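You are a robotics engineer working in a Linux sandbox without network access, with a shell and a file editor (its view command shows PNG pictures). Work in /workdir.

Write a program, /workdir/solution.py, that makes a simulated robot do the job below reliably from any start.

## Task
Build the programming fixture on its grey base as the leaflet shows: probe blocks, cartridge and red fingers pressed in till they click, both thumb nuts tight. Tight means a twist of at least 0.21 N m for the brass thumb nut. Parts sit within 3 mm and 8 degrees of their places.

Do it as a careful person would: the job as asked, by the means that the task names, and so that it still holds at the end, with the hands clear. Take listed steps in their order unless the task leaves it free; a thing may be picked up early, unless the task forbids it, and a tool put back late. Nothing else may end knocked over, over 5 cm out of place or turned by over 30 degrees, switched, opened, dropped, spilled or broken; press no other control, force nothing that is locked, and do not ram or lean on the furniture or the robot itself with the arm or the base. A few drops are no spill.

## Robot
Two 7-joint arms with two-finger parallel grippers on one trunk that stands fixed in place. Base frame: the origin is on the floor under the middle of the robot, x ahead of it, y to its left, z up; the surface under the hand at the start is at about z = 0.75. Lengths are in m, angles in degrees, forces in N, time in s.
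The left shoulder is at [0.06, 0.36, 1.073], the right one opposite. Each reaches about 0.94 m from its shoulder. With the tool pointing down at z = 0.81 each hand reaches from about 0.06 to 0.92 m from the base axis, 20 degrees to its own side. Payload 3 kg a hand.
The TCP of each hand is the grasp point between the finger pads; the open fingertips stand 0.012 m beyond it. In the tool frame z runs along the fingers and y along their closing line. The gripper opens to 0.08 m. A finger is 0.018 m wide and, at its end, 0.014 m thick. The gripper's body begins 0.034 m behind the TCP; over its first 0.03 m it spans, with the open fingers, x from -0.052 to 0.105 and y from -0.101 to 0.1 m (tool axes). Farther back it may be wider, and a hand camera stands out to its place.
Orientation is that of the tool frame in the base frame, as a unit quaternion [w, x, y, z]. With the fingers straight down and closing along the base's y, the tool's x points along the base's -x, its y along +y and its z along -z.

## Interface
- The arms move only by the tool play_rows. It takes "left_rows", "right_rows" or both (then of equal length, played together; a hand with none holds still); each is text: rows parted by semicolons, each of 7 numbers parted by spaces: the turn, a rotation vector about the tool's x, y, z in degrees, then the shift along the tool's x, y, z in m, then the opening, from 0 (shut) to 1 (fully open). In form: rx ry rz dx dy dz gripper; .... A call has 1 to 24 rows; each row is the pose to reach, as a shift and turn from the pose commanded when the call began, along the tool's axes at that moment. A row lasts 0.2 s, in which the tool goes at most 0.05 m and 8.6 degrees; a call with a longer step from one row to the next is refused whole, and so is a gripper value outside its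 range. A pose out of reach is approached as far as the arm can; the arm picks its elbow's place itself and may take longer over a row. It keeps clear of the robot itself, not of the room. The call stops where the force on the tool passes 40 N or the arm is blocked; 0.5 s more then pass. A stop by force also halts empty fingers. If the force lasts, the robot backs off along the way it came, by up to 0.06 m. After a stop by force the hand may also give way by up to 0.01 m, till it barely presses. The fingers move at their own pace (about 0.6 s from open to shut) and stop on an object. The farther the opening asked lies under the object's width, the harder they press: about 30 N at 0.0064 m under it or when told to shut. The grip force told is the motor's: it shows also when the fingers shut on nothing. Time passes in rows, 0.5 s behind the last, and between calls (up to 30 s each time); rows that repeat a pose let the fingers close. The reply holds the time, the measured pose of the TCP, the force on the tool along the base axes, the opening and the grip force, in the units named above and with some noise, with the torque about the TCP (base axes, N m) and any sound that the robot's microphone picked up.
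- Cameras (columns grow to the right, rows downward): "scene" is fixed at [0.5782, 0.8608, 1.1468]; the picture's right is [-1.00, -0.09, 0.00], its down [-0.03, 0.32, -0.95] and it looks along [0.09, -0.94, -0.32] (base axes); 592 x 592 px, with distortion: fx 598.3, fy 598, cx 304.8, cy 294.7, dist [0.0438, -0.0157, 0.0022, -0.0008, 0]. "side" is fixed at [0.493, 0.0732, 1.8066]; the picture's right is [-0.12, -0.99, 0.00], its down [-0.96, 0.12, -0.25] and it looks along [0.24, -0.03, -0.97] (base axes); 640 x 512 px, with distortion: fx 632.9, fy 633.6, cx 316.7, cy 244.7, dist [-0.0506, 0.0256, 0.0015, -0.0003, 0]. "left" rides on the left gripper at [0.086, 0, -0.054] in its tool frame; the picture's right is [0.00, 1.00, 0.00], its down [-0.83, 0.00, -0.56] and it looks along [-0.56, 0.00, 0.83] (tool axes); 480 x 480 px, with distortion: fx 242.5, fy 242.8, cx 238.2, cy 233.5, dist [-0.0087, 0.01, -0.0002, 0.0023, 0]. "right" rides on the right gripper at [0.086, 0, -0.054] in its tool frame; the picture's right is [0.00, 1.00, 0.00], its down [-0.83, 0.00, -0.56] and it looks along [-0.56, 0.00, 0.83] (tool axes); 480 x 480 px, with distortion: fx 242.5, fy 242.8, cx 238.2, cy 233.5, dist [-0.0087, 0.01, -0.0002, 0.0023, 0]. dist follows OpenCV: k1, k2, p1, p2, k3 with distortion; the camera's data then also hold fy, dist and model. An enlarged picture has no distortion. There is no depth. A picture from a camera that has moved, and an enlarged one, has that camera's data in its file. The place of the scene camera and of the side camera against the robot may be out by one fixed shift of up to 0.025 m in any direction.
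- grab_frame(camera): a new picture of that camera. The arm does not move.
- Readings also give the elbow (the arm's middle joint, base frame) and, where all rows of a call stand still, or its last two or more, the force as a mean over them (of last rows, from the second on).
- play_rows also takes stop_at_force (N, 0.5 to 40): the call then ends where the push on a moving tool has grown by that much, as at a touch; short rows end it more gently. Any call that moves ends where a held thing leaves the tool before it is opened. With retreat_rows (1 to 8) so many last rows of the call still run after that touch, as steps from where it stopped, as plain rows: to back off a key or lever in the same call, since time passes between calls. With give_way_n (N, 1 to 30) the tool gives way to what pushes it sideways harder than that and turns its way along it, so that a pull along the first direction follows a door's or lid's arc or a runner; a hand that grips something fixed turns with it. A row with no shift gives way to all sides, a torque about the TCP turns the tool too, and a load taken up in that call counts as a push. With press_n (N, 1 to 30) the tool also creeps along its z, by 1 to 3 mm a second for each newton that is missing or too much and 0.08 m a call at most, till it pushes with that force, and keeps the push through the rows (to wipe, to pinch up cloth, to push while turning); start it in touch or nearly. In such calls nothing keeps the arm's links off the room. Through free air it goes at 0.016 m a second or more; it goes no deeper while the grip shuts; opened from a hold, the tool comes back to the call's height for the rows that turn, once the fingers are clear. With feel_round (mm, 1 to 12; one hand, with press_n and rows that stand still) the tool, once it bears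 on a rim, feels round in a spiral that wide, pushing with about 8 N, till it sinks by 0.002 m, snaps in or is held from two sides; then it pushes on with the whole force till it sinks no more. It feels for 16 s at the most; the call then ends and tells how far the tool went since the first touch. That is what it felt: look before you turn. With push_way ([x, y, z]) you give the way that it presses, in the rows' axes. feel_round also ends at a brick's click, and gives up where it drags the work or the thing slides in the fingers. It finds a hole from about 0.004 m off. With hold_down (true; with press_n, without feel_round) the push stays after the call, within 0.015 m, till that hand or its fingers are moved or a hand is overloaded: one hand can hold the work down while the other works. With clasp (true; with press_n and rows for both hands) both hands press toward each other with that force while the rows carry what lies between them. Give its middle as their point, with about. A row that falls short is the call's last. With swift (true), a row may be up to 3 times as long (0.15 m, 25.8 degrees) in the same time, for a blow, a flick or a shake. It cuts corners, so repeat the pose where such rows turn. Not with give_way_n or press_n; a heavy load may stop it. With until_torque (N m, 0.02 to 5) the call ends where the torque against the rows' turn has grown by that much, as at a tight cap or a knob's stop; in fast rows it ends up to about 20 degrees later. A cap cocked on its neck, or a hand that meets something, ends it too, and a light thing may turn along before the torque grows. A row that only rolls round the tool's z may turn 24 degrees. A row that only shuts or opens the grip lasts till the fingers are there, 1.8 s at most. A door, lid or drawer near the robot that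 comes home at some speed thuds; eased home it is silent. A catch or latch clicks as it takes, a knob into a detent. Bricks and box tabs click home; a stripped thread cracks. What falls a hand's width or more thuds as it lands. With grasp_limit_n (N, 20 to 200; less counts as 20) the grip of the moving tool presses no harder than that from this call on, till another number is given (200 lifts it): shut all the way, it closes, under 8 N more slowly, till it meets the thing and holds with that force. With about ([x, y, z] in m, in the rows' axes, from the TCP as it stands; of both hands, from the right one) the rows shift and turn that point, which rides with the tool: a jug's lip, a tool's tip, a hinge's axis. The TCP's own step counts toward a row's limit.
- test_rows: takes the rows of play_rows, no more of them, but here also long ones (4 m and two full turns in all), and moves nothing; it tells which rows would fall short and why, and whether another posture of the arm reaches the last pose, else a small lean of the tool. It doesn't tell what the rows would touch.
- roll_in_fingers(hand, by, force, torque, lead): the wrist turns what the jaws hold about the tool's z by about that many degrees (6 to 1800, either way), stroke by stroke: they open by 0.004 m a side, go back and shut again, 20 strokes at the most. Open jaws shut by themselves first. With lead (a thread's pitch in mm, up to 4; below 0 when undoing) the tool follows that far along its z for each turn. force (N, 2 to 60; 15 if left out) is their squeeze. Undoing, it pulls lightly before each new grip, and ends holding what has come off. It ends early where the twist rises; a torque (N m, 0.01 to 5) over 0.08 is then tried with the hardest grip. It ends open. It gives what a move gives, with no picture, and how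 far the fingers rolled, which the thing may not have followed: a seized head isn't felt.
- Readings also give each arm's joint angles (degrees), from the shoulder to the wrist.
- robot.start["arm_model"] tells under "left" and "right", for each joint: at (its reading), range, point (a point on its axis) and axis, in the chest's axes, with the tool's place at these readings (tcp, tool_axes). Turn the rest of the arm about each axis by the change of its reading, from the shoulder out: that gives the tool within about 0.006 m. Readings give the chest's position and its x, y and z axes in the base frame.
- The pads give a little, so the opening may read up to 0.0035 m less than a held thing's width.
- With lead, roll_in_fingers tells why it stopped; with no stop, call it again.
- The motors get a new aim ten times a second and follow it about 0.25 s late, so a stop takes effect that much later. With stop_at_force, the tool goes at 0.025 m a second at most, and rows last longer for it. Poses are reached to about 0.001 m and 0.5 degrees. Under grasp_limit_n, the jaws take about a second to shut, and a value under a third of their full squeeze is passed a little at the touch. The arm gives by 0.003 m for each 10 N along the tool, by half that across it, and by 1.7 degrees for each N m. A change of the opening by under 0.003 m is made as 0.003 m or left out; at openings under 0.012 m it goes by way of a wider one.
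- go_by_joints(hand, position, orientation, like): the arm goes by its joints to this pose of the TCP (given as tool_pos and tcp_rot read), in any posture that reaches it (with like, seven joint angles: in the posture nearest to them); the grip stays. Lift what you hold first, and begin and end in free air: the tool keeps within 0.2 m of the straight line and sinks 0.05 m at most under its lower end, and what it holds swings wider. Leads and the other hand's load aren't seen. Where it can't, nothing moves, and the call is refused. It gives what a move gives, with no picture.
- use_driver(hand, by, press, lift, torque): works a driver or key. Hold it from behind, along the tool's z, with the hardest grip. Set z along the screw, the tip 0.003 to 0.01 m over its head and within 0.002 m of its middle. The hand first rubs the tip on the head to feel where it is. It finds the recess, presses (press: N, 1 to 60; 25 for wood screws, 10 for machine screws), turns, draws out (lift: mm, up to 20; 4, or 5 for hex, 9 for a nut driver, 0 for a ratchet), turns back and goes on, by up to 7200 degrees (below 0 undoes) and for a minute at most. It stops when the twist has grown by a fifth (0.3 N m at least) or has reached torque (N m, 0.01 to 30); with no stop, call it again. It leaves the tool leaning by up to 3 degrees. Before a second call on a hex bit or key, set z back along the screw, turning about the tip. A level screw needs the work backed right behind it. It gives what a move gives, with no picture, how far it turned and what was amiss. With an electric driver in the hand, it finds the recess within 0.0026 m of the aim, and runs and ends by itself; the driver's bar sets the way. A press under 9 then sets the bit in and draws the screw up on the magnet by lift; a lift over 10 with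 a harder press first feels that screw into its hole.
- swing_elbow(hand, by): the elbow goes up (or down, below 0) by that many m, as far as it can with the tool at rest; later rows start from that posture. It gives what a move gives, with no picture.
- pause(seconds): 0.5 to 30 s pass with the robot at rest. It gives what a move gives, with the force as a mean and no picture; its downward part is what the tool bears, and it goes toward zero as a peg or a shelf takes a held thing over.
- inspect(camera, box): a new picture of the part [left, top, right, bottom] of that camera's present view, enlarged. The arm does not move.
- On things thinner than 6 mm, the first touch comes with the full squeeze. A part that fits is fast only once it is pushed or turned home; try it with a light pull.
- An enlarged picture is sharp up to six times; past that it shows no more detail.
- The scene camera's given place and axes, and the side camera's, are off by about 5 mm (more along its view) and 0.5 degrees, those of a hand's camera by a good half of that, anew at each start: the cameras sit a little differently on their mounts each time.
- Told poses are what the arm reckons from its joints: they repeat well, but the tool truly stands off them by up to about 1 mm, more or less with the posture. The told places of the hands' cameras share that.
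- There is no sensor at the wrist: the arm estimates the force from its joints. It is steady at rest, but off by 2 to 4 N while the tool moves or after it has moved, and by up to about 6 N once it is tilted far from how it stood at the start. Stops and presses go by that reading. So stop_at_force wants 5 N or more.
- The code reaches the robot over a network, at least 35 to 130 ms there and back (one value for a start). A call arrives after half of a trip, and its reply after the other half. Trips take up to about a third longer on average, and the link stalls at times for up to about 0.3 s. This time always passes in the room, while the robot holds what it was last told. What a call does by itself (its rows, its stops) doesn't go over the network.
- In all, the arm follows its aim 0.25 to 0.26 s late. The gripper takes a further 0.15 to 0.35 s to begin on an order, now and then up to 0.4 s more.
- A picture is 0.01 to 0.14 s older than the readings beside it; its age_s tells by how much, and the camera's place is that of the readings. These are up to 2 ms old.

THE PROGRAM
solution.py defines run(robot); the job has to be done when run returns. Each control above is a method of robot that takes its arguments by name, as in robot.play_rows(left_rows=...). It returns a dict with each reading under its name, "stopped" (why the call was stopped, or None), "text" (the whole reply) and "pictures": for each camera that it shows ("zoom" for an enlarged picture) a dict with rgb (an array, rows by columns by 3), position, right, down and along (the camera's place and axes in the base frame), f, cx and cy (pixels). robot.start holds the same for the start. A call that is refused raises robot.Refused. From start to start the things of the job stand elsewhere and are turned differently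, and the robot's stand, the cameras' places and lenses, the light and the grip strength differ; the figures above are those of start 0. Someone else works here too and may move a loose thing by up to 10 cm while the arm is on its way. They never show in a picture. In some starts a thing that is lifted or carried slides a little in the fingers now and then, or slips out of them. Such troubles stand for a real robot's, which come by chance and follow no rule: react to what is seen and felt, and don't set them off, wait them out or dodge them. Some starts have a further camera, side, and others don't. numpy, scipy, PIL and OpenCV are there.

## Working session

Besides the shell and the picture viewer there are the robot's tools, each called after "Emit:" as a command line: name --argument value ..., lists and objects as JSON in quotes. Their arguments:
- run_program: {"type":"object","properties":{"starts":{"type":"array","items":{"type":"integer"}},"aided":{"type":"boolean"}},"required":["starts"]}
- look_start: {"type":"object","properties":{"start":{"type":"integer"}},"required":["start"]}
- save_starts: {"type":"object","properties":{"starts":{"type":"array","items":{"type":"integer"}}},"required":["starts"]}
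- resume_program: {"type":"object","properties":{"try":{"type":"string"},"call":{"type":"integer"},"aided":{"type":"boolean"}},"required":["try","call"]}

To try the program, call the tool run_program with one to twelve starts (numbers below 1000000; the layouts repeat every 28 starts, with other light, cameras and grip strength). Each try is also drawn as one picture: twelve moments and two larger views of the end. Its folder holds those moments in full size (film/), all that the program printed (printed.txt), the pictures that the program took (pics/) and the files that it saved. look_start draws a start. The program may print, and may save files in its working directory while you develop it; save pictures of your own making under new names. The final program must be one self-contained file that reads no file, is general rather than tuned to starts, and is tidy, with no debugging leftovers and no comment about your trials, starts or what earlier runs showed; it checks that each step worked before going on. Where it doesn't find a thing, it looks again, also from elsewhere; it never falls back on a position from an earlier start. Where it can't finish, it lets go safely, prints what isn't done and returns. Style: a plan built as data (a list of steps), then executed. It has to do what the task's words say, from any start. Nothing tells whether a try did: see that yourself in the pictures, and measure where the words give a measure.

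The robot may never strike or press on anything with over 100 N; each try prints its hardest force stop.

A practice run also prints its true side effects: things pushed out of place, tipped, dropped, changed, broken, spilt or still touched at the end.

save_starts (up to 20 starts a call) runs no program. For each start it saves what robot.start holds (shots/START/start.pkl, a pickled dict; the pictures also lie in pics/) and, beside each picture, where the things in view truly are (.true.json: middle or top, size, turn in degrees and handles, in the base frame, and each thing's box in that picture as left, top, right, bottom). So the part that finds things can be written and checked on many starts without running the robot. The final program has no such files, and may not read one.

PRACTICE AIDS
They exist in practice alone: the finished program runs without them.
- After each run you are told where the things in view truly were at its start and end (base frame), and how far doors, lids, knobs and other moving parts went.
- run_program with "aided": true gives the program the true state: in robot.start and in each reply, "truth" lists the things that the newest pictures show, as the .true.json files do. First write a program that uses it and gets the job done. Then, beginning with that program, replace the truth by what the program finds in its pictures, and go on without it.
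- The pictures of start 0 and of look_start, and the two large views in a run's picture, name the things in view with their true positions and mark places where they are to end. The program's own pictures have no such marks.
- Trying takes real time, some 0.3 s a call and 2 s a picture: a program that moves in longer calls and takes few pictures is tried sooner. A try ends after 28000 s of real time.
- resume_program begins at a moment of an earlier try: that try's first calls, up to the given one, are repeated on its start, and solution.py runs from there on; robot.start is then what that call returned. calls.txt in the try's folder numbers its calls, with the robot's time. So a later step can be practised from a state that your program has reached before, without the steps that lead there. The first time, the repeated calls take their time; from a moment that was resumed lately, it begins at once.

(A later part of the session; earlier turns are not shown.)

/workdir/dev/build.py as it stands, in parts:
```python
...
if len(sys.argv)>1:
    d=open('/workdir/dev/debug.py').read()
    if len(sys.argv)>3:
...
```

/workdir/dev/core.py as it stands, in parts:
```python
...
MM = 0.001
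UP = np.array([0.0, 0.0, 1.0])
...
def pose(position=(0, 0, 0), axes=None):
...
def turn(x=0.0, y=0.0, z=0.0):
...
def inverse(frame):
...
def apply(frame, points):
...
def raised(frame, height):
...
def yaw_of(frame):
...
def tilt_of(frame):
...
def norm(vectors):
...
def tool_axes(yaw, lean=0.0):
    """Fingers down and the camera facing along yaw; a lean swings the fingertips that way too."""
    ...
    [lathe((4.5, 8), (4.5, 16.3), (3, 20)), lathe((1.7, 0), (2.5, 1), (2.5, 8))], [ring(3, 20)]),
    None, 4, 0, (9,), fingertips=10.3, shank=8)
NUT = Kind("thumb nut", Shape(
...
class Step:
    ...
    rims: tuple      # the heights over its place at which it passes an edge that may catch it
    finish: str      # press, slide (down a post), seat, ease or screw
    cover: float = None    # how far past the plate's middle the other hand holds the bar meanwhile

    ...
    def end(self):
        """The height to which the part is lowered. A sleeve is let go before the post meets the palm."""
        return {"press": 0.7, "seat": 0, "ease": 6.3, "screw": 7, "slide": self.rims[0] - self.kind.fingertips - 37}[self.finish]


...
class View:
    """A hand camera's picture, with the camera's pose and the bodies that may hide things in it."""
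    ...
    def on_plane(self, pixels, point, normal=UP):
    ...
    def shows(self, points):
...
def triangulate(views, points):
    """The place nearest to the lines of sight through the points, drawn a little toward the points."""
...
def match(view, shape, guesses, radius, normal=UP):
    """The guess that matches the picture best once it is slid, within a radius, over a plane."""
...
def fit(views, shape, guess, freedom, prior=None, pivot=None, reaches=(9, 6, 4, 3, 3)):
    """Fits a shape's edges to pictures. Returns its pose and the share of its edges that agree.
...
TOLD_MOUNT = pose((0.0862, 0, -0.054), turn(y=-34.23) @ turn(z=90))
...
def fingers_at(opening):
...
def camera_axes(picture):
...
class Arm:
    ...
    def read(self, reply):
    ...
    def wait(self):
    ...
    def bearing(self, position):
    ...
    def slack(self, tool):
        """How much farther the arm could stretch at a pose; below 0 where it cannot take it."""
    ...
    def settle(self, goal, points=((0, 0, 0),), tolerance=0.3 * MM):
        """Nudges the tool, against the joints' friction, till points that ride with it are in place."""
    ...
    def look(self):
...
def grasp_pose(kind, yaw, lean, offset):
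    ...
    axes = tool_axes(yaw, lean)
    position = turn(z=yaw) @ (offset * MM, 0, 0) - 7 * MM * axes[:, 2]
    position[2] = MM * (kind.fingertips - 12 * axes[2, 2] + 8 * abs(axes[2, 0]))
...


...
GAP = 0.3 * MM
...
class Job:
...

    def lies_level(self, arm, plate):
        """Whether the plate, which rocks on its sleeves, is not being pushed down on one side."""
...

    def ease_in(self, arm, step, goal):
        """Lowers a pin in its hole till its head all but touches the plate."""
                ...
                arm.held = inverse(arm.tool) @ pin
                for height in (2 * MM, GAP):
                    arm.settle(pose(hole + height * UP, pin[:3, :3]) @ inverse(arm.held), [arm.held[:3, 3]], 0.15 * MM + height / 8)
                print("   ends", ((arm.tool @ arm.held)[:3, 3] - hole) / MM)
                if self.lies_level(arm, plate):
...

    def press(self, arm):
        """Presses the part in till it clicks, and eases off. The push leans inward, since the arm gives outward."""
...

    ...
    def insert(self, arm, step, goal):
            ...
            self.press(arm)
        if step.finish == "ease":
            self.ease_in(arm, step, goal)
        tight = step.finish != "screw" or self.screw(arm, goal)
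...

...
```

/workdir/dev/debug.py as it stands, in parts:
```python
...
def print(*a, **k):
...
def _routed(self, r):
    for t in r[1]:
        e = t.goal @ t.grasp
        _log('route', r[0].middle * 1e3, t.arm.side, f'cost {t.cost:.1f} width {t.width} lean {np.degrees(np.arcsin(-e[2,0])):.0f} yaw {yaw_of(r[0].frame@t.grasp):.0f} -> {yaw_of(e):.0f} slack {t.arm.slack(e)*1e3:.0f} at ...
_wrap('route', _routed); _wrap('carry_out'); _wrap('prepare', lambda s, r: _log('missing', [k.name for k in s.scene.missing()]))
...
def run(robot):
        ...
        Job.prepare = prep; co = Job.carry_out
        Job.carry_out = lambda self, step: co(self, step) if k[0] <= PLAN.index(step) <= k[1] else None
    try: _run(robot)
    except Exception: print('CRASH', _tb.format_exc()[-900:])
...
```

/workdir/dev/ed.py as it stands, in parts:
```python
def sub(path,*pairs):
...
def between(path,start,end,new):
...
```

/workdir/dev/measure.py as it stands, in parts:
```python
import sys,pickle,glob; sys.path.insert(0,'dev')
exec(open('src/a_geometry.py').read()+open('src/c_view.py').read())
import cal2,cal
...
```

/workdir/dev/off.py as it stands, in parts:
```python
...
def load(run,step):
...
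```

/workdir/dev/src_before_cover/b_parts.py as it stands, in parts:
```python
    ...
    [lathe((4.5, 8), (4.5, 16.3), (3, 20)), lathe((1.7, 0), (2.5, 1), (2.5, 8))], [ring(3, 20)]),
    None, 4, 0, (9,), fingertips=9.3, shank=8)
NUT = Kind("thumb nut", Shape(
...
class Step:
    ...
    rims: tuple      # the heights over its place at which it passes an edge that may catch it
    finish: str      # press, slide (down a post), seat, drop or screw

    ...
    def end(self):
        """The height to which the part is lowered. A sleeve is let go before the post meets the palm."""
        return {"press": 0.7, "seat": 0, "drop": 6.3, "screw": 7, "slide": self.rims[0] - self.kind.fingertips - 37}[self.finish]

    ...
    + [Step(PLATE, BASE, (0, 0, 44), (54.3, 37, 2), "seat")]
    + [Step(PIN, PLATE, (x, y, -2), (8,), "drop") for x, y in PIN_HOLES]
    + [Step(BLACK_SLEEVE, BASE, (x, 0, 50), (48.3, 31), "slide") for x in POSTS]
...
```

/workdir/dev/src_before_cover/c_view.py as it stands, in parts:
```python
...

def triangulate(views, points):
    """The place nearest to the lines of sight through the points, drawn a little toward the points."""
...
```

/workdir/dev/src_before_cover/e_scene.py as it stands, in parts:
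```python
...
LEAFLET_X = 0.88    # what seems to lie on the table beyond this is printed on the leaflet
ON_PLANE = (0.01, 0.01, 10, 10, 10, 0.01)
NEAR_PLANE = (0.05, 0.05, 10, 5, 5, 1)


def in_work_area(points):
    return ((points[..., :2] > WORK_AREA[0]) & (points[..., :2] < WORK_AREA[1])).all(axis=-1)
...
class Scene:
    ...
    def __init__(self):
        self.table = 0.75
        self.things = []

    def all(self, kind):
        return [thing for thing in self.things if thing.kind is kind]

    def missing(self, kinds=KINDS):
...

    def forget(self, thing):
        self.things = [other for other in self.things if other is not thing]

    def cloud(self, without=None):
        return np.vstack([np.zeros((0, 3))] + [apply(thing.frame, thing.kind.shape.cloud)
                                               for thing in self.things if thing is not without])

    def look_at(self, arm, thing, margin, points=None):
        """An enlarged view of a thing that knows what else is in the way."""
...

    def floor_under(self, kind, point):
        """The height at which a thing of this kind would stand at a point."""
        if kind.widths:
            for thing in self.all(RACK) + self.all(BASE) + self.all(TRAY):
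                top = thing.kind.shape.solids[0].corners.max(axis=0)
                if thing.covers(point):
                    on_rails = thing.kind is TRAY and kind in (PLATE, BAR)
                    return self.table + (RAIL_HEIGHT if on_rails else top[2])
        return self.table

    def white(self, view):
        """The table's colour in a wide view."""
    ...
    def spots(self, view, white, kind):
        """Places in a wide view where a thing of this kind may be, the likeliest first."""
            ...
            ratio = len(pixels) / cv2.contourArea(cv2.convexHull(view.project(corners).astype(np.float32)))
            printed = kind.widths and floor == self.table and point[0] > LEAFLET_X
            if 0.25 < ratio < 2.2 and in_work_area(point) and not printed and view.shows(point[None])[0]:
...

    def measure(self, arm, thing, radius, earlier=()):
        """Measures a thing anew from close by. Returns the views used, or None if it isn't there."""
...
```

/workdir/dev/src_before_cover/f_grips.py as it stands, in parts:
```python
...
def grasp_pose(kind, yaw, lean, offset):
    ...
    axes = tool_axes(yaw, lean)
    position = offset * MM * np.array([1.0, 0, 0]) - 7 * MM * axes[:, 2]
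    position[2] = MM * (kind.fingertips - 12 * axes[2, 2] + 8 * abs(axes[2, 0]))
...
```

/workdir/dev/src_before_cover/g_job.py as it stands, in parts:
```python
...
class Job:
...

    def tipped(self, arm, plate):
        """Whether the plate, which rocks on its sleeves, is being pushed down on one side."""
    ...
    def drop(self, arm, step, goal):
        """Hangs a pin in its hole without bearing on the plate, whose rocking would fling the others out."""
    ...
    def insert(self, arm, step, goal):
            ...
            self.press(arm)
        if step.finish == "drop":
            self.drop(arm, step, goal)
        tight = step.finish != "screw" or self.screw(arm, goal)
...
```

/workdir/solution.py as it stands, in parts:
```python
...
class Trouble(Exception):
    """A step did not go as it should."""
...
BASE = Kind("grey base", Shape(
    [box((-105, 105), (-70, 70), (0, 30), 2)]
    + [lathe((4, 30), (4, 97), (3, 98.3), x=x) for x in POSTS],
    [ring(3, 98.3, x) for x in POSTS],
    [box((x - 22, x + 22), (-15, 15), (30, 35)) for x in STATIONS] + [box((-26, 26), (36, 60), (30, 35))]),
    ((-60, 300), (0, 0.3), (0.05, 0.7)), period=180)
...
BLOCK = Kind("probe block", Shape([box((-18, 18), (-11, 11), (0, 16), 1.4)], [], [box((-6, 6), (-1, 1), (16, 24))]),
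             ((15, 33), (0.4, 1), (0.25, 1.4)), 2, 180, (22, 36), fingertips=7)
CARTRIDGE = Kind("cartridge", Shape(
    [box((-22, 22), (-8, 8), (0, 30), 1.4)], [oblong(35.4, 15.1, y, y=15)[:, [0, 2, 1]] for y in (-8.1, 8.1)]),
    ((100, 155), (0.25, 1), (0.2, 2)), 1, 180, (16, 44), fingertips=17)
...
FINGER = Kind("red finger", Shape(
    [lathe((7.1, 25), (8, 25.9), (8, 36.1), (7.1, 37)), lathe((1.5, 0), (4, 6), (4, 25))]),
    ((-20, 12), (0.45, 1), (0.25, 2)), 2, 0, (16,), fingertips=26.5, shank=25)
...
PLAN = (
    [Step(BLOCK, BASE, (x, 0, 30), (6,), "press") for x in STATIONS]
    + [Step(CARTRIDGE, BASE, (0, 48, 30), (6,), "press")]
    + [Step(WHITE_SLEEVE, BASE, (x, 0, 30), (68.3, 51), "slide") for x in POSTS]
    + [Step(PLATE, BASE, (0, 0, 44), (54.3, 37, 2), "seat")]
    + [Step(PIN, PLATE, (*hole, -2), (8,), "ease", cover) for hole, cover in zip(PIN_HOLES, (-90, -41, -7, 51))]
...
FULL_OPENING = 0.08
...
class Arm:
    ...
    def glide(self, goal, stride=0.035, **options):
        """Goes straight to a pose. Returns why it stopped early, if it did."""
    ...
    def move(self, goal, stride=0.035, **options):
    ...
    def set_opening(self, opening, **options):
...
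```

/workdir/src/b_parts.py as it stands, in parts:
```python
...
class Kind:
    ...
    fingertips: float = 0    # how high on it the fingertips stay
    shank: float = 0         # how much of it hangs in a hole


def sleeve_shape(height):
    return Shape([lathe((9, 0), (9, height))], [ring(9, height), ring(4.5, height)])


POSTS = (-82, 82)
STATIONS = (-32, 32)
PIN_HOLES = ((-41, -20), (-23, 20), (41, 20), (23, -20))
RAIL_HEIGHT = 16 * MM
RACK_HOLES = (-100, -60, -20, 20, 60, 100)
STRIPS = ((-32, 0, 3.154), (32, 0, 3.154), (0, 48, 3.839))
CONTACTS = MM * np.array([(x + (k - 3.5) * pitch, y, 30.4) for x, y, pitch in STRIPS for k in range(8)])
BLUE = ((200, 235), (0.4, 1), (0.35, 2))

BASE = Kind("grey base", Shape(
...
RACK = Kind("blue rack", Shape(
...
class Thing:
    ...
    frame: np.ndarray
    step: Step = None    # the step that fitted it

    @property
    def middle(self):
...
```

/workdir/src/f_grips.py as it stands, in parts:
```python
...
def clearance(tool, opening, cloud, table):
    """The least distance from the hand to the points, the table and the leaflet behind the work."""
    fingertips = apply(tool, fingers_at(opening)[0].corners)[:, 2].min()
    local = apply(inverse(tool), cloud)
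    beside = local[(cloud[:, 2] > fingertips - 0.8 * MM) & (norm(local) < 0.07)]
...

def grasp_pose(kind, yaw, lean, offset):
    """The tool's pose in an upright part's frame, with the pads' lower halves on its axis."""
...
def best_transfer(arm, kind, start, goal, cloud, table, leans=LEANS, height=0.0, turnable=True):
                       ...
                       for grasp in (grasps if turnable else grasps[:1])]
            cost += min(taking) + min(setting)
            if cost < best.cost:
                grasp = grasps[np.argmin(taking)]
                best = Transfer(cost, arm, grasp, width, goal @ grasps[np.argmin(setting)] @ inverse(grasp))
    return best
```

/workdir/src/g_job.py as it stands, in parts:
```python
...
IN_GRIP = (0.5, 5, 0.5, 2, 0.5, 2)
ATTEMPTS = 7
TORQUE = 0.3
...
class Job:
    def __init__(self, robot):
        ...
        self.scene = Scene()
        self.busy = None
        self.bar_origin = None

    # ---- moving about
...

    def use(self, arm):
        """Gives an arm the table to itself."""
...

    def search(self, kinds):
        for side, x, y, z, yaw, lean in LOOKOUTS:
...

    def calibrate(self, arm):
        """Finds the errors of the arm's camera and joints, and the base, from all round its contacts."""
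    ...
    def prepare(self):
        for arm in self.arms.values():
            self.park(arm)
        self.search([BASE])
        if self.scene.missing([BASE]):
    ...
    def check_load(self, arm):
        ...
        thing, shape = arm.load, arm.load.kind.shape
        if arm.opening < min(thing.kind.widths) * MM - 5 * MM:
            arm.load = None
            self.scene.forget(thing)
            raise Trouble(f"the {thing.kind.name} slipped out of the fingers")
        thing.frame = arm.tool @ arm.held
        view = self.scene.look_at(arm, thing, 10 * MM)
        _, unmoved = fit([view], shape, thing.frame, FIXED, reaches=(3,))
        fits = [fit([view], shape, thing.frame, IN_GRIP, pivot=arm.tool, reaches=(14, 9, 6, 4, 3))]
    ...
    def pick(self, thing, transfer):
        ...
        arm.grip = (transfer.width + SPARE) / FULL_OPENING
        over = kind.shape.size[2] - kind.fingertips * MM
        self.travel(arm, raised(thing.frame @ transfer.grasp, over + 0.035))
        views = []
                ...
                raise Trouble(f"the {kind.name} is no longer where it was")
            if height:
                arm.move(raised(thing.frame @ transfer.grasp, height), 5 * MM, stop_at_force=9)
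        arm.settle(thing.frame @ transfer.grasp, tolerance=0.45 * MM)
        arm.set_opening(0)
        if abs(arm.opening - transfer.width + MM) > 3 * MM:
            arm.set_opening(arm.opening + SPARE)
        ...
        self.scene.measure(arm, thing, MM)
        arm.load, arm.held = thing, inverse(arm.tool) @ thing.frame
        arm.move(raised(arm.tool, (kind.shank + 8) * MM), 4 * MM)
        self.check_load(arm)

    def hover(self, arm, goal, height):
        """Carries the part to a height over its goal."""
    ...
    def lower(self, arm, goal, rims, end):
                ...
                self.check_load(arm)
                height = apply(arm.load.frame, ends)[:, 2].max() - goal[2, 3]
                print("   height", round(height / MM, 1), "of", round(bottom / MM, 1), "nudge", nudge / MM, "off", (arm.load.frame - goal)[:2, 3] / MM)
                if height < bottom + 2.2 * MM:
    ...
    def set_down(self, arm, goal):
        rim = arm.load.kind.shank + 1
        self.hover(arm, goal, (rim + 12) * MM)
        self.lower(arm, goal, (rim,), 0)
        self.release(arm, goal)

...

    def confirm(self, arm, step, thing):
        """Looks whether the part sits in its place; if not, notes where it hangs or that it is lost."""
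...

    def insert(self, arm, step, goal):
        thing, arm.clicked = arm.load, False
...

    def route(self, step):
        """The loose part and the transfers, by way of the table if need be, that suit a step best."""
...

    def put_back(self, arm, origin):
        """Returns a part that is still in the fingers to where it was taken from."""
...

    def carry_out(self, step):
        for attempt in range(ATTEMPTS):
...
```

Emit:
resume_program --try "019_start12" --call 578 --aided true

```text
start 12: the program ran to its end; ended at 920 s after 349 calls; force stops 0; side effects: none; picture: runs/039_start12/film.png
truly, at the start (base frame, m): cream nest plate middle [0.642, 0.371, 0.769], turned -94.0 degrees; orange pressure bar middle [0.747, 0.364, 0.77], turned -94.0 degrees; short white sleeve middle [0.842, 0.437, 0.761], turned -94.0 degrees; long black sleeve middle [0.839, 0.385, 0.766], turned -94.0 degrees; short white sleeve middle [0.836, 0.333, 0.761], turned -94.0 degrees; long black sleeve middle [0.832, 0.281, 0.766], turned -94.0 degrees; steel locating pin middle [0.825, -0.179, 0.782], turned -86.0 degrees; steel locating pin middle [0.828, -0.219, 0.782], turned -86.0 degrees; steel locating pin middle [0.83, -0.259, 0.782], turned -86.0 degrees; steel locating pin middle [0.833, -0.298, 0.782], turned -86.0 degrees; brown probe block middle [0.725, -0.147, 0.762], turned -75.0 degrees; red pressure finger middle [0.836, -0.338, 0.773], turned -86.0 degrees; brass thumb nut middle [0.677, -0.141, 0.757], turned -84.0 degrees; brown probe block middle [0.747, -0.287, 0.762], turned -94.0 degrees; red pressure finger middle [0.839, -0.378, 0.773], turned -86.0 degrees; brass thumb nut middle [0.588, -0.137, 0.757],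 turned -114.0 degrees
truly, at the end (base frame, m): cream nest plate middle [0.771, 0.041, 0.797], turned -90.0 degrees; orange pressure bar middle [0.748, 0.364, 0.77], turned -94.0 degrees; short white sleeve middle [0.77, -0.042, 0.787], turned -104.0 degrees; long black sleeve middle [0.84, 0.385, 0.766], turned -94.0 degrees; short white sleeve middle [0.771, 0.122, 0.787], turned -112.0 degrees; long black sleeve middle [0.833, 0.281, 0.766], turned -94.0 degrees; steel locating pin middle [0.757, 0.089, 0.805], turned -29.0 degrees; steel locating pin middle [0.778, 0.059, 0.802], turned -108.0 degrees; steel locating pin middle [0.893, 0.027, 0.767], turned -133.0 degrees; steel locating pin middle [0.751, 0.018, 0.802], turned -140.0 degrees; brown probe block middle [0.77, 0.072, 0.793], turned -90.0 degrees; red pressure finger middle [0.836, -0.338, 0.773], turned -86.0 degrees; brass thumb nut middle [0.677, -0.141, 0.757], turned -84.0 degrees; brown probe block middle [0.77, 0.008, 0.793], turned -91.0 degrees; red pressure finger middle [0.839, -0.378, 0.773], turned -86.0 degrees; brass thumb nut middle [0.588, -0.137, 0.757], turned -114.0 degrees
[927] R 0.8| 0.6| 1.2| 0.4| 0.4| 0.3| 1.2| 0.6| 0.2| 0.2| 0.3| 0.6| 0.3| 0.3| 1.0| 0.4| 0.3| 0.2| 0.1| 0.8| 0.6|KICK78 True
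real 267
```

```bash
cd /workdir && cp -r src dev/src_cover && cp dev/src_before_cover/* src/ && python3 - <<'E'
import sys; sys.path.insert(0,'dev')
from ed import *
c=open('dev/src_cover/g_job.py').read()
between('src/g_job.py',"    def tipped(self","    def press(self",c[c.index("    def lies_level"):c.index("    def press(self")])
sub('src/g_job.py',"            self.drop(arm, step, goal)","            self.ease_in(arm, step, goal)",'step.finish == "drop"','step.finish == "ease"',
"""                for height in (2 * MM, GAP):
                    arm.settle(pose(hole + height * UP, pin[:3, :3]) @ inverse(arm.held), [arm.held[:3, 3]], 0.15 * MM + height / 8)
""","""                for gap in (2 * MM, 0.45 * MM):
                    tool = pose(hole + gap * UP, goal[:3, :3]) @ inverse(arm.held)
                    arm.settle(tool, [arm.held[:3, 3]], 0.2 * MM + gap / 8)
                arm.wait()
""")
sub('src/b_parts.py','"drop": 6.3','"ease": 6.3','(8,), "drop")','(8,), "ease")',"seat, drop or screw","seat, ease or screw","fingertips=9.3","fingertips=10.3")
sub('src/f_grips.py',"position = offset * MM * np.array([1.0, 0, 0]) - 7 * MM * axes[:, 2]","position = turn(z=yaw) @ (offset * MM, 0, 0) - 7 * MM * axes[:, 2]")
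E
python3 dev/build.py; cat dev/off.py; python3 - <<'E'
import json,glob,numpy as np,pickle,sys
sys.path.insert(0,'/workdir/dev')
import core
p=pickle.load(open('/workdir/shots/0/start.pkl','rb'))['pictures']['side']
v=core.View(p,core.pose(p['position'],core.camera_axes(p)))
print(v.on_plane(np.array([(200,396),(330,381),(500,361.)]),0.75*core.UP))
for s in range(0,28,4): print(pickle.load(open(f'/workdir/shots/{s}/start.pkl','rb'))['chest position'],end=' ')
E
grep -h -B1 "no longer where" runs/0*/log.txt | grep "no longer" | sed 's/.*the //' | sort | uniq -c
```

```text
"""offline Job from a saved state: job=load(run, step)"""
import sys,pickle; sys.path.insert(0,'/workdir/dev')
import core; from core import *
np.set_printoptions(precision=2,suppress=True,linewidth=170)
def load(run,step):
    st=pickle.load(open(f'/workdir/runs/{run}/log.pkl','rb'))['states'][step]
    class Rb: start=pickle.load(open(f"/workdir/shots/{int(run.split('start')[1])%28}/start.pkl",'rb'))
    Rb.start['arm_model']=st['model']; job=Job(Rb); job.scene.table=st['table']
    job.scene.things=[Thing(KINDS[a],np.array(b),None if c is None else PLAN[c]) for a,b,c in st['things']]
    return job
[[ 0.530522    0.26014001  0.75      ]
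 [ 0.52846378  0.04685916  0.75      ]
 [ 0.52519344 -0.23636128  0.75      ]]
[-0.0001, 0.0, 1.0729] [0.0001, -0.0001, 1.073] [-0.0, 0.0003, 1.073] [-0.0, -0.0001, 1.0729] [-0.0, 0.0001, 1.0731] [-0.0, -0.0001, 1.0731] [0.0, 0.0001, 1.0731]       4 cartridge is no longer where it was
      2 locating pin is no longer where it was
     10 probe block is no longer where it was
      1 thumb nut is no longer where it was
```

```bash
cd /workdir && python3 - <<'E'
import sys; sys.path.insert(0,'dev')
from ed import *
# ---- parts
sub('src/b_parts.py',
"""    shank: float = 0         # how much of it hangs in a hole
""",'''    shank: float = 0         # how much of it hangs in a hole

    @property
    def small(self):
        return self.shape.size.max() < 0.1

    def resting(self, axes, point):
        """Its pose when it is turned to these axes and lies on a point."""
        return pose(point - (*(axes @ self.shape.middle)[:2], (self.shape.corners @ axes[2]).min()), axes)

    def tumbles(self):
        """The ways in which it may have come to lie after a fall."""
        tilts = (95,) if self.shank else range(15, 181 if self is NUT else 91, 15) if self.small else (5, 12, 20, 30)
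        return [turn(z=yaw) @ turn(*tilt * axis) for yaw in range(0, 360, 10 if self.small else 3)
                for tilt in tilts for axis in np.eye(2)[not self.period:]]
''',
"""    step: Step = None    # the step that fitted it
""","""    step: Step = None    # the step that fitted it
    doubt: object = None    # the one view that has shown it so far, if it lies in an unusual way
""")
# ---- scene
sub('src/e_scene.py',
"NEAR_PLANE = (0.05, 0.05, 10, 5, 5, 1)\n","NEAR_PLANE = (0.05, 0.05, 10, 5, 5, 1)\nANYHOW = (12, 12, 12, 10, 10, 10)\nPATCHES = sorted((np.array((x, y, 0)) * 0.05 for x in range(-3, 4) for y in range(-3, 4)), key=norm)[:29]\n",
"""        self.things = []

""","""        self.things = []
        self.last_seen = None    # where a thing was before it went missing
        self.bumps = []          # where the fingers have met something unseen

""",
"""    def forget(self, thing):
""","""    def forget(self, thing):
        self.last_seen = np.array((*thing.middle[:2], self.table + 0.03))
""",
"""        return np.vstack([np.zeros((0, 3))] + [apply(thing.frame, thing.kind.shape.cloud)
                                               for thing in self.things if thing is not without])""",
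"""        clouds = [apply(thing.frame, thing.kind.shape.cloud) for thing in self.things if thing is not without]
        return np.vstack([np.zeros((0, 3)), *clouds, *self.bumps])""")
between('src/e_scene.py',"    def floor_under","    def white(",'''    def floor_under(self, kind, point):
        """The height at which a thing of this kind would stand at a point."""
        floors = [self.table]
        for thing in self.things:
            if kind.widths and not thing.kind.small and thing.covers(point):
                top = thing.kind.shape.solids[0].corners[:, 2].max()
                floors.append(thing.frame[2, 3] + (RAIL_HEIGHT if thing.kind is TRAY and not kind.small else top))
        return max(floors)

''')
between('src/e_scene.py',"            printed = kind.widths","    def measure(",'''            if 0.25 < ratio < 2.2 and view.shows(point[None])[0]:
                found.append((abs(np.log(ratio)), point - lift * UP))
        return [point for _, point in sorted(found, key=lambda entry: entry[0])][:kind.count + 3]

    def candidates(self, view, white, kind):
        """Where to look for a thing more closely: each a point on the floor and a radius round it."""
        if kind is PIN:
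            holes = [(rack, (x, 0, 30)) for rack in self.all(RACK) for x in RACK_HOLES]
            holes += [(plate, (*hole, 6)) for plate in self.all(PLATE) if plate.step for hole in PIN_HOLES]
            points = [apply(holder.frame, MM * np.array(hole)) for holder, hole in holes]
        else:
            points = self.spots(view, white, kind)
        places = [(point, 0.008 + kind.shape.size.max() / 10) for point in points]
        if self.last_seen is not None and kind in (PIN, WHITE_SLEEVE, BLACK_SLEEVE):
            places += [(np.array((*point[:2], self.floor_under(kind, point))), 0.032)
                       for point in self.last_seen + PATCHES]
        return [(point, radius) for point, radius in places if view.shows(point[None] + 5 * MM * UP)[0]]

    def possible(self, thing):
        """Whether a thing may be where it seems: in the work area, and neither in print nor inside another."""
        point = thing.middle
        if thing.kind.widths:
            printed = point[0] > LEAFLET_X and self.floor_under(thing.kind, point) == self.table
            if printed or any(other.kind.small and norm(other.middle - point) < 0.011 for other in self.things):
                return False
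        return in_work_area(point)

    def identify(self, arm, thing, point, radius):
        """Fits a thing to an enlarged view of a place, and returns the share of its edges that agree."""
        kind, shape = thing.kind, thing.kind.shape
        view = self.look_at(arm, thing, 1.25 * radius)
        yaws = np.arange(0, max(kind.period, 1), 6 if kind.small else 2) - kind.period / 2
        guess = match(view, shape, [thing.frame @ pose(axes=turn(z=yaw)) for yaw in yaws], radius)
        thing.frame, share = fit([view], shape, guess, ON_PLANE, reaches=(9, 6, 4, 3))
        if self.last_seen is not None:
            thing.doubt = view
            if share < 0.93:
                guess = match(view, shape, [kind.resting(axes, point) for axes in kind.tumbles()], radius)
                frame, fallen = fit([view], shape, guess, ANYHOW, reaches=(14, 9, 6, 4, 3))
                if fallen > share + 0.05:
                    thing.frame, share = frame, fallen
        return share

    def survey(self, arm, kinds=KINDS):
        """Looks for the things that are still missing, from where the arm is. Returns the doubtful ones."""
        wide = arm.look()
        white, doubtful = self.white(wide), []
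        for kind in self.missing(kinds):
            for point, radius in self.candidates(wide, white, kind):
                thing = Thing(kind, pose(point - kind.shank * MM * UP, turn(z=-90)))
                if not self.missing([kind]) or radius < 0.03 and not self.possible(thing):
                    continue
                share = self.identify(arm, thing, point, radius)
                if share > 0.55 and self.possible(thing):
                    if not thing.doubt:
                        self.things.append(thing)
                        continue
                    doubtful.append((share, thing))
                    if sum(share > 0.85 for share, _ in doubtful) >= kind.count - len(self.all(kind)):
                        break
        return [thing for _, thing in sorted(doubtful, key=lambda entry: -entry[0])][:5]

    def verify(self, arm, thing):
        """Adds a doubtful thing if a view from elsewhere bears it out."""
        shape, first = thing.kind.shape, thing.middle
        sight = first - thing.doubt.camera[:3, 3]
        guesses = [pose(sight * depth * MM / norm(sight)) @ thing.frame for depth in range(-36, 37, 4)]
        view = self.look_at(arm, thing, 3 * MM, [apply(guess, shape.corners) for guess in guesses[::18]])
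        guess = match(view, shape, guesses, 3 * MM)
        second = apply(guess, shape.middle)
        guess = pose(triangulate([thing.doubt, view], [first, second]) - second) @ guess
        thing.frame, share = fit([thing.doubt, view], shape, guess, ANYHOW, reaches=(14, 9, 6, 4, 3))
        thing.frame, share = fit([thing.doubt, self.look_at(arm, thing, 6 * MM)], shape, thing.frame, ANYHOW)
        if tilt_of(thing.frame) < (4 if thing.kind.small else 0.7):
            thing.frame = pose(thing.frame[:3, 3], turn(z=yaw_of(thing.frame)))
        if share > 0.62 and self.possible(thing):
            self.things.append(thing)

''')
# ---- grips
between('src/f_grips.py',"def grasp_pose",None,'''def grasp_pose(yaw, lean, offset, fingertips):
    """The tool's pose in an upright part's frame, with the pads' lower halves on its axis."""
    axes = tool_axes(yaw, lean)
    position = turn(z=yaw) @ (offset * MM, 0, 0) - 7 * MM * axes[:, 2]
    position[2] = MM * (fingertips - 12 * axes[2, 2] + 8 * abs(axes[2, 0]))
    return pose(position, axes)


def sides_of(kind):
    """The yaws in a part's frame from which it can be taken, grouped by its width between the fingers."""
    if kind.period:
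        return [([90 * index + yaw for yaw in (0, 180)], width * MM) for index, width in enumerate(kind.widths)]
    return [(range(0, 360, 10), kind.widths[0] * MM)]


def near(cloud, point, kind):
    return cloud[norm(cloud[:, :2] - point[:2]) < 0.14 + max(kind.offsets) * MM]


def best_transfer(arm, kind, start, goal, cloud, table, upright=False, height=0.0):
    """The least awkward transfer between two poses, let go at a height over the second."""
    clouds = [near(cloud, frame[:3, 3], kind) for frame in (start, goal)]
    best = Transfer(np.inf, arm, None, 0.0, goal)
    depths = sorted({kind.fingertips, max(kind.fingertips, 1)})
    for lean in [0] if upright else sorted(range(-32, 33, 4), key=abs):
        for (yaws, width), offset, fingertips in itertools.product(sides_of(kind), kind.offsets, depths):
            cost = (lean / 16) ** 2 + (offset / 40) ** 2 + 2 * (fingertips - kind.fingertips)
            if cost > best.cost:
                continue
            grasps = [grasp_pose(yaw, lean, offset, fingertips) for yaw in yaws]
            taking = [pose_cost(arm, start @ grasp, width, clouds[0], table) for grasp in grasps]
            if cost + min(taking) > best.cost:
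                continue
            setting = [pose_cost(arm, raised(goal @ grasp, height), width, clouds[1], table) for grasp in grasps]
            costs = cost + np.add.outer(taking, setting) + 10 * (kind.period > 0) * (1 - np.eye(len(grasps)))
            first, last = np.unravel_index(costs.argmin(), costs.shape)
            if costs.min() < best.cost:
                best = Transfer(costs.min(), arm, grasps[first], width, goal @ grasps[last] @ inverse(grasps[first]))
    return best


def tumbled_grasps(thing):
    """Ways to take a fallen thing: the grasp, the width, the lean at which to set it down,
    and the quarter turns by which it is then still short of upright."""
    kind, up = thing.kind, thing.frame[2, :3]
    corners = kind.shape.corners
    level = 0 if kind.period else np.degrees(np.arctan2(up[1], up[0]))
    for (yaws, width), lean, short in itertools.product(sides_of(kind), range(-48, 49, 6), (0, 1, -1, 2)):
        for yaw in yaws if kind.period else yaws[::3]:
            axes = tool_axes(level + yaw, lean + 90 * short)
            if up @ axes[:, 2] > -0.63 or abs(up @ axes[:, 1]) > 0.45:
                continue
            pad = kind.shape.solids[0].corners.mean(axis=0)
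            for way, margin in ((up, 0.9), (axes @ tool_axes(0, lean)[2], 1.4 + kind.shank / 2 * (short == 0))):
                lowest = pad @ way - 9 * MM * abs(way @ axes[:, ::2]).sum()
                pad = pad + way * max((corners @ way).min() + margin * MM - lowest, 0)
            yield pose(pad - 3 * MM * axes[:, 2], axes), width, lean, short


def best_righting(arms, thing, ledges, spots, cloud, table):
    """The least awkward transfer that stands a fallen thing up on a ledge, or lays it ready on a spot.

    The hand can turn a thing by a quarter, from leaning back to leaning forward, which
    dips its camera below the thing's foot.
    """
    kind, yaws = thing.kind, range(0, 360, 20)
    ready, spot, facing = min(
        ((pose_cost(arms[0], pose(spot + 0.016 * UP, tool_axes(yaw, -48)), 0.05, near(cloud, spot, kind), table),
          spot, yaw) for spot in spots for yaw in yaws), key=lambda option: option[0])
    best = Transfer(np.inf, arms[0], None, 0.0, thing.frame)
    around = near(cloud, thing.middle, kind)
    for (grasp, width, lean, short), arm in itertools.product(tumbled_grasps(thing), arms):
        cost = 30 * abs(short) + (lean / 30) ** 2 + pose_cost(arm, thing.frame @ grasp, width, around, table)
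        if cost >= best.cost:
            continue
        for place, yaw in [(spot, facing + 180 * (short < 0))] if short else itertools.product(ledges, yaws):
            goal = kind.resting(tool_axes(yaw, lean) @ grasp[:3, :3].T, place)
            tool = raised(goal @ grasp, kind.shank / 2 * MM * (short == 0))
            total = cost + pose_cost(arm, tool, width, near(cloud, place, kind), table)
            if total < best.cost:
                best = Transfer(total, arm, grasp, width, goal)
    return best


''')
sub('src/f_grips.py',"    ready, spot, facing = min(","    _, spot, facing = min(",
"    fingertips = apply(tool, fingers_at(opening)[0].corners)[:, 2].min()\n","    fingertips = min(apply(tool, solid.corners)[:, 2].min() for solid in fingers_at(opening))\n    if fingertips < table - MM:\n        return 0.0\n")
# ---- job
sub('src/g_job.py',"        self.busy = None\n","        self.busy = None\n        self.holes = []    # the kinds and the places of the parts taken from the rack\n")
between('src/g_job.py',"    def search(self","    def calibrate(",'''    def overlook(self, point, roll, distance):
        """Brings the nearer hand's camera over a point."""
        arm = min(self.arms.values(), key=lambda arm: norm(arm.shoulder - point))
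        for lean in range(0, 50, 5):
            axes = tool_axes(arm.bearing(point), lean)
            tool = pose(point - distance * axes[:, 2], axes @ turn(z=roll * arm.outward))
            if arm.slack(tool) > 0.015:
                break
        return arm, tool

    def take_stand(self, arm, tool):
        self.use(arm).grip = 1.0
        self.travel(arm, tool)
        arm.wait()
        return arm

    def search(self, kinds):
        """Looks for what is missing: round where a thing was last seen, then all over the table."""
        scene = self.scene
        stands = [(self.arms[side], pose((x, y, z), tool_axes(yaw, lean))) for side, x, y, z, yaw, lean in LOOKOUTS]
        if scene.last_seen is not None:
            stands = [self.overlook(scene.last_seen, roll, 0.14) for roll in (0, 110, -70)] + stands
        for stand in stands:
            if not scene.missing(kinds):
                return
            for thing in scene.survey(self.take_stand(*stand), kinds):
                if scene.missing([thing.kind]):
                    seconds = [self.overlook(thing.middle, roll, 0.13) for roll in (0, 80, -70)]
                    eye = thing.doubt.camera[:3, 3]
                    second = max(seconds, key=lambda stand: norm(apply(stand[1], TOLD_MOUNT[:3, 3]) - eye))
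                    scene.verify(self.take_stand(*second), thing)

''')
E
grep -n "sides" dev/src_before_cover/f_grips.py
```

```text
60:        sides = [([yaw + 90 * index], width * MM) for index, width in enumerate(kind.widths) for yaw in (0, 180)]
62:        sides = [(range(0, 360, 10), kind.widths[0] * MM)]
64:        for (yaws, width), offset in itertools.product(sides, kind.offsets):
```

```bash
cd /workdir && python3 - <<'E'
import sys; sys.path.insert(0,'dev')
from ed import *
between('src/f_grips.py',"            costs = cost + np.add.outer","    return best\n\n\ndef tumbled",'''            cost += min(taking) + min(setting)
            if cost < best.cost:
                grasp = grasps[np.argmin(taking)]
                best = Transfer(cost, arm, grasp, width, goal @ grasps[np.argmin(setting)] @ inverse(grasp))
''')
between('src/g_job.py',"    def overlook(self","    def calibrate(",'''    def overlooks(self, point):
        """Arms and poses from which to look down at a point from several sides."""
        point, cloud, stands = np.array((*point[:2], self.scene.table + 0.03)), self.scene.cloud(), []
        arm = min(self.arms.values(), key=lambda arm: norm(arm.shoulder - point) - 0.06 * (arm is self.busy))
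        for roll in (0, 100, -70):
            for lean in range(0, 50, 5):
                axes = tool_axes(arm.bearing(point), lean)
                tool = pose(point - 0.12 * axes[:, 2], axes @ turn(z=roll * arm.outward))
                if arm.slack(tool) > 0.012 and clearance(tool, FULL_OPENING, cloud, self.scene.table) > 0.01:
                    stands.append((arm, tool))
                    break
        return stands

    def take_stand(self, arm, tool):
        self.use(arm).grip = 1.0
        self.travel(arm, tool)
        arm.wait()
        return arm

    def search(self, kinds):
        """Looks for what is missing: round where a thing was last seen, then all over the table."""
        scene = self.scene
        stands = [(self.arms[side], pose((x, y, z), tool_axes(yaw, lean))) for side, x, y, z, yaw, lean in LOOKOUTS]
        if scene.last_seen is not None and scene.missing(kinds):
            stands = self.overlooks(scene.last_seen) + stands
        for stand in stands:
            if not scene.missing(kinds):
                return
            for thing in scene.survey(self.take_stand(*stand), kinds):
                eye, others = thing.doubt.camera[:3, 3], self.overlooks(thing.middle)
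                if others and scene.missing([thing.kind]):
                    other = max(others, key=lambda other: norm(apply(other[1], TOLD_MOUNT[:3, 3]) - eye))
                    scene.verify(self.take_stand(*other), thing)

''')
sub('src/g_job.py',
"""        if arm.opening < min(thing.kind.widths) * MM - 5 * MM:
""","""        thing.frame = arm.tool @ arm.held
        if arm.opening < min(thing.kind.widths) * MM - 5 * MM:
""",
"""        thing.frame = arm.tool @ arm.held
        view = self.scene.look_at(arm, thing, 10 * MM)""","""        view = self.scene.look_at(arm, thing, 10 * MM)""",
"""        over = kind.shape.size[2] - kind.fingertips * MM
        self.travel(arm, raised(thing.frame @ transfer.grasp, over + 0.035))""",
"""        fingertips = apply(thing.frame @ transfer.grasp, fingers_at(0)[0].corners)[:, 2].min()
        over = apply(thing.frame, kind.shape.corners)[:, 2].max() - fingertips
        self.travel(arm, raised(thing.frame @ transfer.grasp, over + 0.035))""",
"""            if height:
                arm.move(raised(thing.frame @ transfer.grasp, height), 5 * MM, stop_at_force=9)
""","""            tool = thing.frame @ transfer.grasp
            if height and arm.glide(raised(tool, height), 5 * MM, stop_at_force=9) and (arm.tool - tool)[2, 3] > 3 * MM:
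                tips = [(0, side * (arm.opening / 2 + 7 * MM), 11 * MM) for side in (-1, 1)]
                self.scene.bumps.append(apply(arm.tool, tips))
                self.scene.forget(thing)
                raise Trouble(f"the fingers met something on their way to the {kind.name}")
""",
"""        arm.load, arm.held = thing, inverse(arm.tool) @ thing.frame
        arm.move(raised(arm.tool, (kind.shank + 8) * MM), 4 * MM)
""","""        arm.load, arm.held = thing, inverse(arm.tool) @ thing.frame
        if arm.glide(raised(arm.tool, (kind.shank + 8) * MM), 4 * MM, stop_at_force=20):
            self.release(arm, thing.frame)
            raise Trouble(f"the {kind.name} is stuck")
""",
"                height = apply(arm.load.frame, ends)[:, 2].max() - goal[2, 3]\n","                height = (apply(arm.load.frame, ends) - apply(goal, ends))[:, 2].max()\n",
"""        rim = arm.load.kind.shank + 1
        self.hover(arm, goal, (rim + 12) * MM)
        self.lower(arm, goal, (rim,), 0)
""","""        shank = arm.load.kind.shank * (tilt_of(goal) < 10)
        self.hover(arm, goal, (shank + 13) * MM)
        self.lower(arm, goal, (shank + 1,), shank / 2)
""")
between('src/g_job.py',"    def confirm(self","    def insert(",'''    def sits(self, arm, thing):
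        """Whether a part is seen where it should be."""
        shape, view = thing.kind.shape, self.scene.look_at(arm, thing, 6 * MM)
        frame, share = fit([view], shape, match(view, shape, [thing.frame], 2 * MM), (0.1, 0.1, 1, 1, 1, 0.3))
        print("   sits", round(share, 2), round(apart(shape, frame, thing.frame) / MM, 2))
        return share > 0.45 and apart(shape, frame, thing.frame) < 2.6 * MM

    def confirm(self, arm, step, thing):
        """Looks whether the part sits in its place; if not, notes where it hangs or that it is lost."""
        if self.sits(arm, thing) or step.finish == "press" and arm.clicked:
            return
        goal, shape = thing.frame, thing.kind.shape
        heights = np.arange(0, step.rims[0] + 2, 2) * MM
        view = self.scene.look_at(arm, thing, 6 * MM, apply(goal, shape.corners) + heights[[0, -1], None, None] * UP)
        guess = match(view, shape, [raised(goal, height) for height in heights], 2 * MM)
        thing.frame, share = fit([view], shape, guess, (3, 3, 1, 1, 1, 3), reaches=(14, 9, 6, 4, 3))
        if share < 0.5:
            self.scene.forget(thing)
        raise Trouble(f"the {thing.kind.name} does not sit in its place")

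    def review_pins(self):
        """Looks from above whether the pins are still in: a jolt of the plate can throw them out."""
        pins, arm = [pin for pin in self.scene.all(PIN) if pin.step], self.busy
        if pins:
            position = self.scene.all(BASE)[0].frame[:3, 3] + (0, 0.05 * arm.outward, 0.17)
            self.take_stand(arm, pose(position, tool_axes(-90 * arm.outward)))
        for pin in pins:
            if not self.sits(arm, pin):
                print(f"a {pin.kind.name} has left its hole")
                self.scene.forget(pin)

''')
between('src/g_job.py',"    def route(self","    def put_back(",'''    def free_spots(self, cloud, ys, height=0.0):
        """Points in rows along the base's front, the one with the most room round it first."""
        base = self.scene.all(BASE)[0].frame
        spots = apply(base, [(x, y, height) for x in np.arange(-0.06, 0.09 if height else 0.3, 0.02) for y in ys])
        above = cloud[cloud[:, 2] > spots[0, 2] + 2 * MM]
        return sorted(spots, key=lambda spot: norm(spot - base[:3, 3]) / 20 - min(norm((above - spot)[:, :2]).min(), 0.06))

    def ways(self, step, thing):
        """The series of transfers that would bring a part to its place, by way of the table if need be."""
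        kind, cloud, table = step.kind, self.scene.cloud(thing), self.scene.table
        last = functools.partial(best_transfer, kind=kind, goal=self.seat(step), cloud=cloud, table=table,
                                 upright=step.finish == "screw", height=step.end * MM * (step.finish == "slide"))
        ways = [[last(arm, start=thing.frame)] for arm in self.arms.values()]
        if kind.small and not kind.shank:
            spot = pose(self.free_spots(cloud, (-0.13, -0.15, -0.17))[0], self.seat(step)[:3, :3])
            ways += [[best_transfer(giver, kind, thing.frame, spot, cloud, table), last(taker, start=spot)]
                     for giver, taker in itertools.product(self.arms.values(), repeat=2)]
        return ways

    def righting(self, thing):
        """The next transfer toward standing a fallen part up: in the rack or on the base's front edge."""
        cloud = self.scene.cloud(thing)
        ledges = self.free_spots(cloud, (-0.055,), 0.03)[:3]
        if thing.kind.shank:
            ledges = [hole.frame[:3, 3] for hole in self.holes if hole.kind is thing.kind and self.scene.possible(hole)]
        spots = self.free_spots(cloud, (-0.17, -0.2))
        return best_righting(list(self.arms.values()), thing, ledges, spots, cloud, self.scene.table)

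    def route(self, step, loose):
        """The loose part that suits a step best, its next transfer, and whether that ends in its place."""
        base, options = self.scene.all(BASE)[0], []
        for thing in loose:
            ways = self.ways(step, thing) if tilt_of(thing.frame) < 40 else []
            found = [(sum(transfer.cost + 3 for transfer in way), way[0], len(way) == 1) for way in ways]
            if not any(np.isfinite(cost) for cost, _, _ in found):
                transfer = self.righting(thing)
                found = [(transfer.cost + 10, transfer, False)]
            options += [(cost - 200 * base.covers(thing.middle), thing, *rest) for cost, *rest in found]
        cost, *choice = min(options, key=lambda option: option[0])
        if np.isinf(cost):
            self.scene.forget(choice[0])
            raise Trouble(f"no hand can bring the {step.kind.name} to its place")
        return choice

''')
between('src/g_job.py',"    def carry_out(self",None,'''    def advance(self, step):
        """Finds a part for a step and brings it one transfer nearer to its place."""
        self.search([step.kind])
        loose = [thing for thing in self.scene.all(step.kind) if not thing.step]
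        if not loose:
            raise Trouble(f"no {step.kind.name} is to be found")
        for thing in loose:
            if step.finish not in ("press", "screw") and norm((thing.frame - self.seat(step))[:3, 3]) < 2 * MM:
                thing.step = step
                return
        thing, transfer, final = self.route(step, loose)
        origin = thing.frame
        try:
            self.pick(thing, transfer)
            if final:
                self.insert(transfer.arm, step, transfer.goal)
            else:
                self.set_down(transfer.arm, transfer.goal)
        finally:
            if transfer.arm.load:
                self.put_back(transfer.arm, origin)

    def undone(self):
        return [step for step in PLAN if not any(thing.step is step for thing in self.scene.things)]

    def carry_out(self, step):
        """Works at a step till it is done or has failed too often. Returns whether it is done."""
        self.scene.bumps = []
        for _ in range(ATTEMPTS):
            try:
                self.advance(step)
            except (Trouble, self.robot.Refused) as trouble:
                print(trouble)
            if step not in self.undone():
                return True
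        return False

    def build(self):
        """Takes the plan's steps in order, and goes back to one that has come undone."""
        given_up = []
        while steps := [step for step in self.undone() if step not in given_up]:
            if not self.carry_out(steps[0]):
                if steps[0].finish in ("slide", "seat"):
                    raise Trouble(f"the rest cannot be built without the {steps[0].kind.name}")
                given_up.append(steps[0])
            elif steps[0].kind in (PIN, BLACK_SLEEVE):
                self.review_pins()
        self.review_pins()


def run(robot):
    job = Job(robot)
    for stages in ((job.prepare, job.build), (job.withdraw,)):
        try:
            for stage in stages:
                stage()
        except (Trouble, robot.Refused) as trouble:
            print(trouble)
    for step in job.undone():
        print(f"not done: {step.kind.name} at {step.place} mm on the {step.onto.name}")
''')
sub('src/g_job.py',"""    def use(self, arm):""","""    def withdraw(self):
        for arm in self.arms.values():
            self.park(arm)

    def use(self, arm):""",
"""        for arm in self.arms.values():
            self.park(arm)
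        self.search([BASE])""","""        self.withdraw()
        self.search([BASE])""",
"""        arm.set_opening(0)
        if abs(arm.opening - transfer.width""","""        if any(rack.covers(thing.middle) for rack in self.scene.all(RACK)) and tilt_of(thing.frame) < 1:
            self.holes.append(Thing(kind, thing.frame))
        arm.set_opening(0)
        if abs(arm.opening - transfer.width""",
"# the kinds and the places of the parts taken from the rack","# the parts taken from the rack, as they stood there",
"ATTEMPTS = 7","ATTEMPTS = 9")
sub('src/c_view.py',"def triangulate(",'''def apart(shape, frame, other):
    """How far a shape's corners in one pose are, at most, from those in another."""
    return norm(apply(frame, shape.corners) - apply(other, shape.corners)).max()


def triangulate(''')
sub('dev/debug.py',"    for t in r[1]:","    for t in r[1:2]:","f'cost {t.cost:.1f} width","f'tilt {tilt_of(r[0].frame):.0f} final {r[2]} goal {t.goal[:3,3]*1e3} {tilt_of(t.goal):.0f} cost {t.cost:.1f} width",
"        Job.carry_out = lambda self, step: co(self, step) if k[0] <= PLAN.index(step) <= k[1] else None\n","        un = Job.undone; Job.undone = lambda self: [s for s in un(self) if k[0] <= PLAN.index(s) <= k[1]]\n")
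E
python3 dev/build.py && python3 -m pyflakes solution.py 2>/dev/null; cat > dev/t_right.py <<'E'
from off import *
import time
job=load('019_start12',9); S=job.scene
job.holes=[Thing(PIN,S.all(PIN)[-1].frame if not S.all(PIN)[-1].step else [p for p in S.all(PIN) if not p.step][0].frame), Thing(FINGER,S.all(FINGER)[0].frame)]
S.things=[t for t in S.things if not any(t.frame is h.frame for h in job.holes)]
for kind,axes,p in [(PIN,turn(y=90),(0.793,-0.085,0)),(PIN,turn(y=90),(0.712,0.025,0.03)),(FINGER,turn(y=100),(0.72,-0.2,0)),(NUT,turn(y=180),(0.72,-0.2,0)),(CARTRIDGE,turn(x=90),(0.62,0.05,0)),(BLACK_SLEEVE,turn(y=90),(0.82,0.2,0)),(BLOCK,turn(x=90),(0.72,-0.2,0))]:
    out=[];t0=time.time()
    for yaw in range(0,360,60):
        th=Thing(kind,kind.resting(turn(z=yaw)@axes,np.array(p)+S.table*UP)); t=job.righting(th)
        if np.isinf(t.cost): out.append('none'); continue
        a,b=th.frame@t.grasp,t.goal@t.grasp
        out.append(f"{t.arm.side[0]}{t.cost:.0f}:{np.degrees(np.arcsin(-a[2,0])):.0f}>{np.degrees(np.arcsin(-b[2,0])):.0f}@{t.goal[0,3]*1e3:.0f},{t.goal[1,3]*1e3:.0f}t{tilt_of(t.goal):.0f}")
        while tilt_of(t.goal)>5:
            t=job.righting(Thing(kind,t.goal)); out[-1]+=f"+{t.cost:.0f}"
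            if np.isinf(t.cost) or len(out[-1])>40: break
    print(kind.name,*out,round(time.time()-t0))
E
cd dev && python3 t_right.py
```

```text
locating pin none none none none r40:18>18@560,-203t90+4 none 3
locating pin r30:0>0@560,-203t90+4 r34:0>0@560,-203t90+4 r31:-12>-12@560,-203t90+4 r5:-48>42@834,-299t0 l35:-12>-12@560,-203t90+4 l32:12>12@560,-203t90+4 5
red finger r30:-10>0@552,-206t90+3 r30:-10>0@552,-206t90+3 r31:-10>0@552,-206t90+3 r33:-10>0@552,-206t90+3 r34:-46>-36@552,-206t90+3 r31:-10>0@552,-206t90+3 5
thumb nut r60:0>0@570,-200t180+60+60+60+60+60+60+60 r60:0>0@570,-200t180+60+60+60+60+60+60+60 r60:-0>0@570,-200t180+60+60+60+60+60+60+60 r60:-0>0@570,-200t180+60+60+60+60+60+60+60 r60:-0>0@570,-200t180+60+60+60+60+60+60+60 r60:0>0@570,-200t180+60+60+60+60+60+60+60 26
cartridge l31:0>0@556,-205t90+4 r31:0>0@556,-205t90+4 r30:0>0@556,-205t90+4 r30:0>0@556,-205t90+4 r6:-48>42@714,20t0 l6:-48>42@714,60t0 5
black sleeve l36:0>0@559,-204t90+4 none none l37:-0>0@559,-204t90+4 none none 4
probe block r31:0>0@562,-203t90+4 r30:0>0@562,-203t90+4 r30:0>0@562,-203t90+4 r31:0>0@562,-203t90+4 r32:0>0@562,-203t90+4 r34:-0>0@562,-203t90+4 6
```

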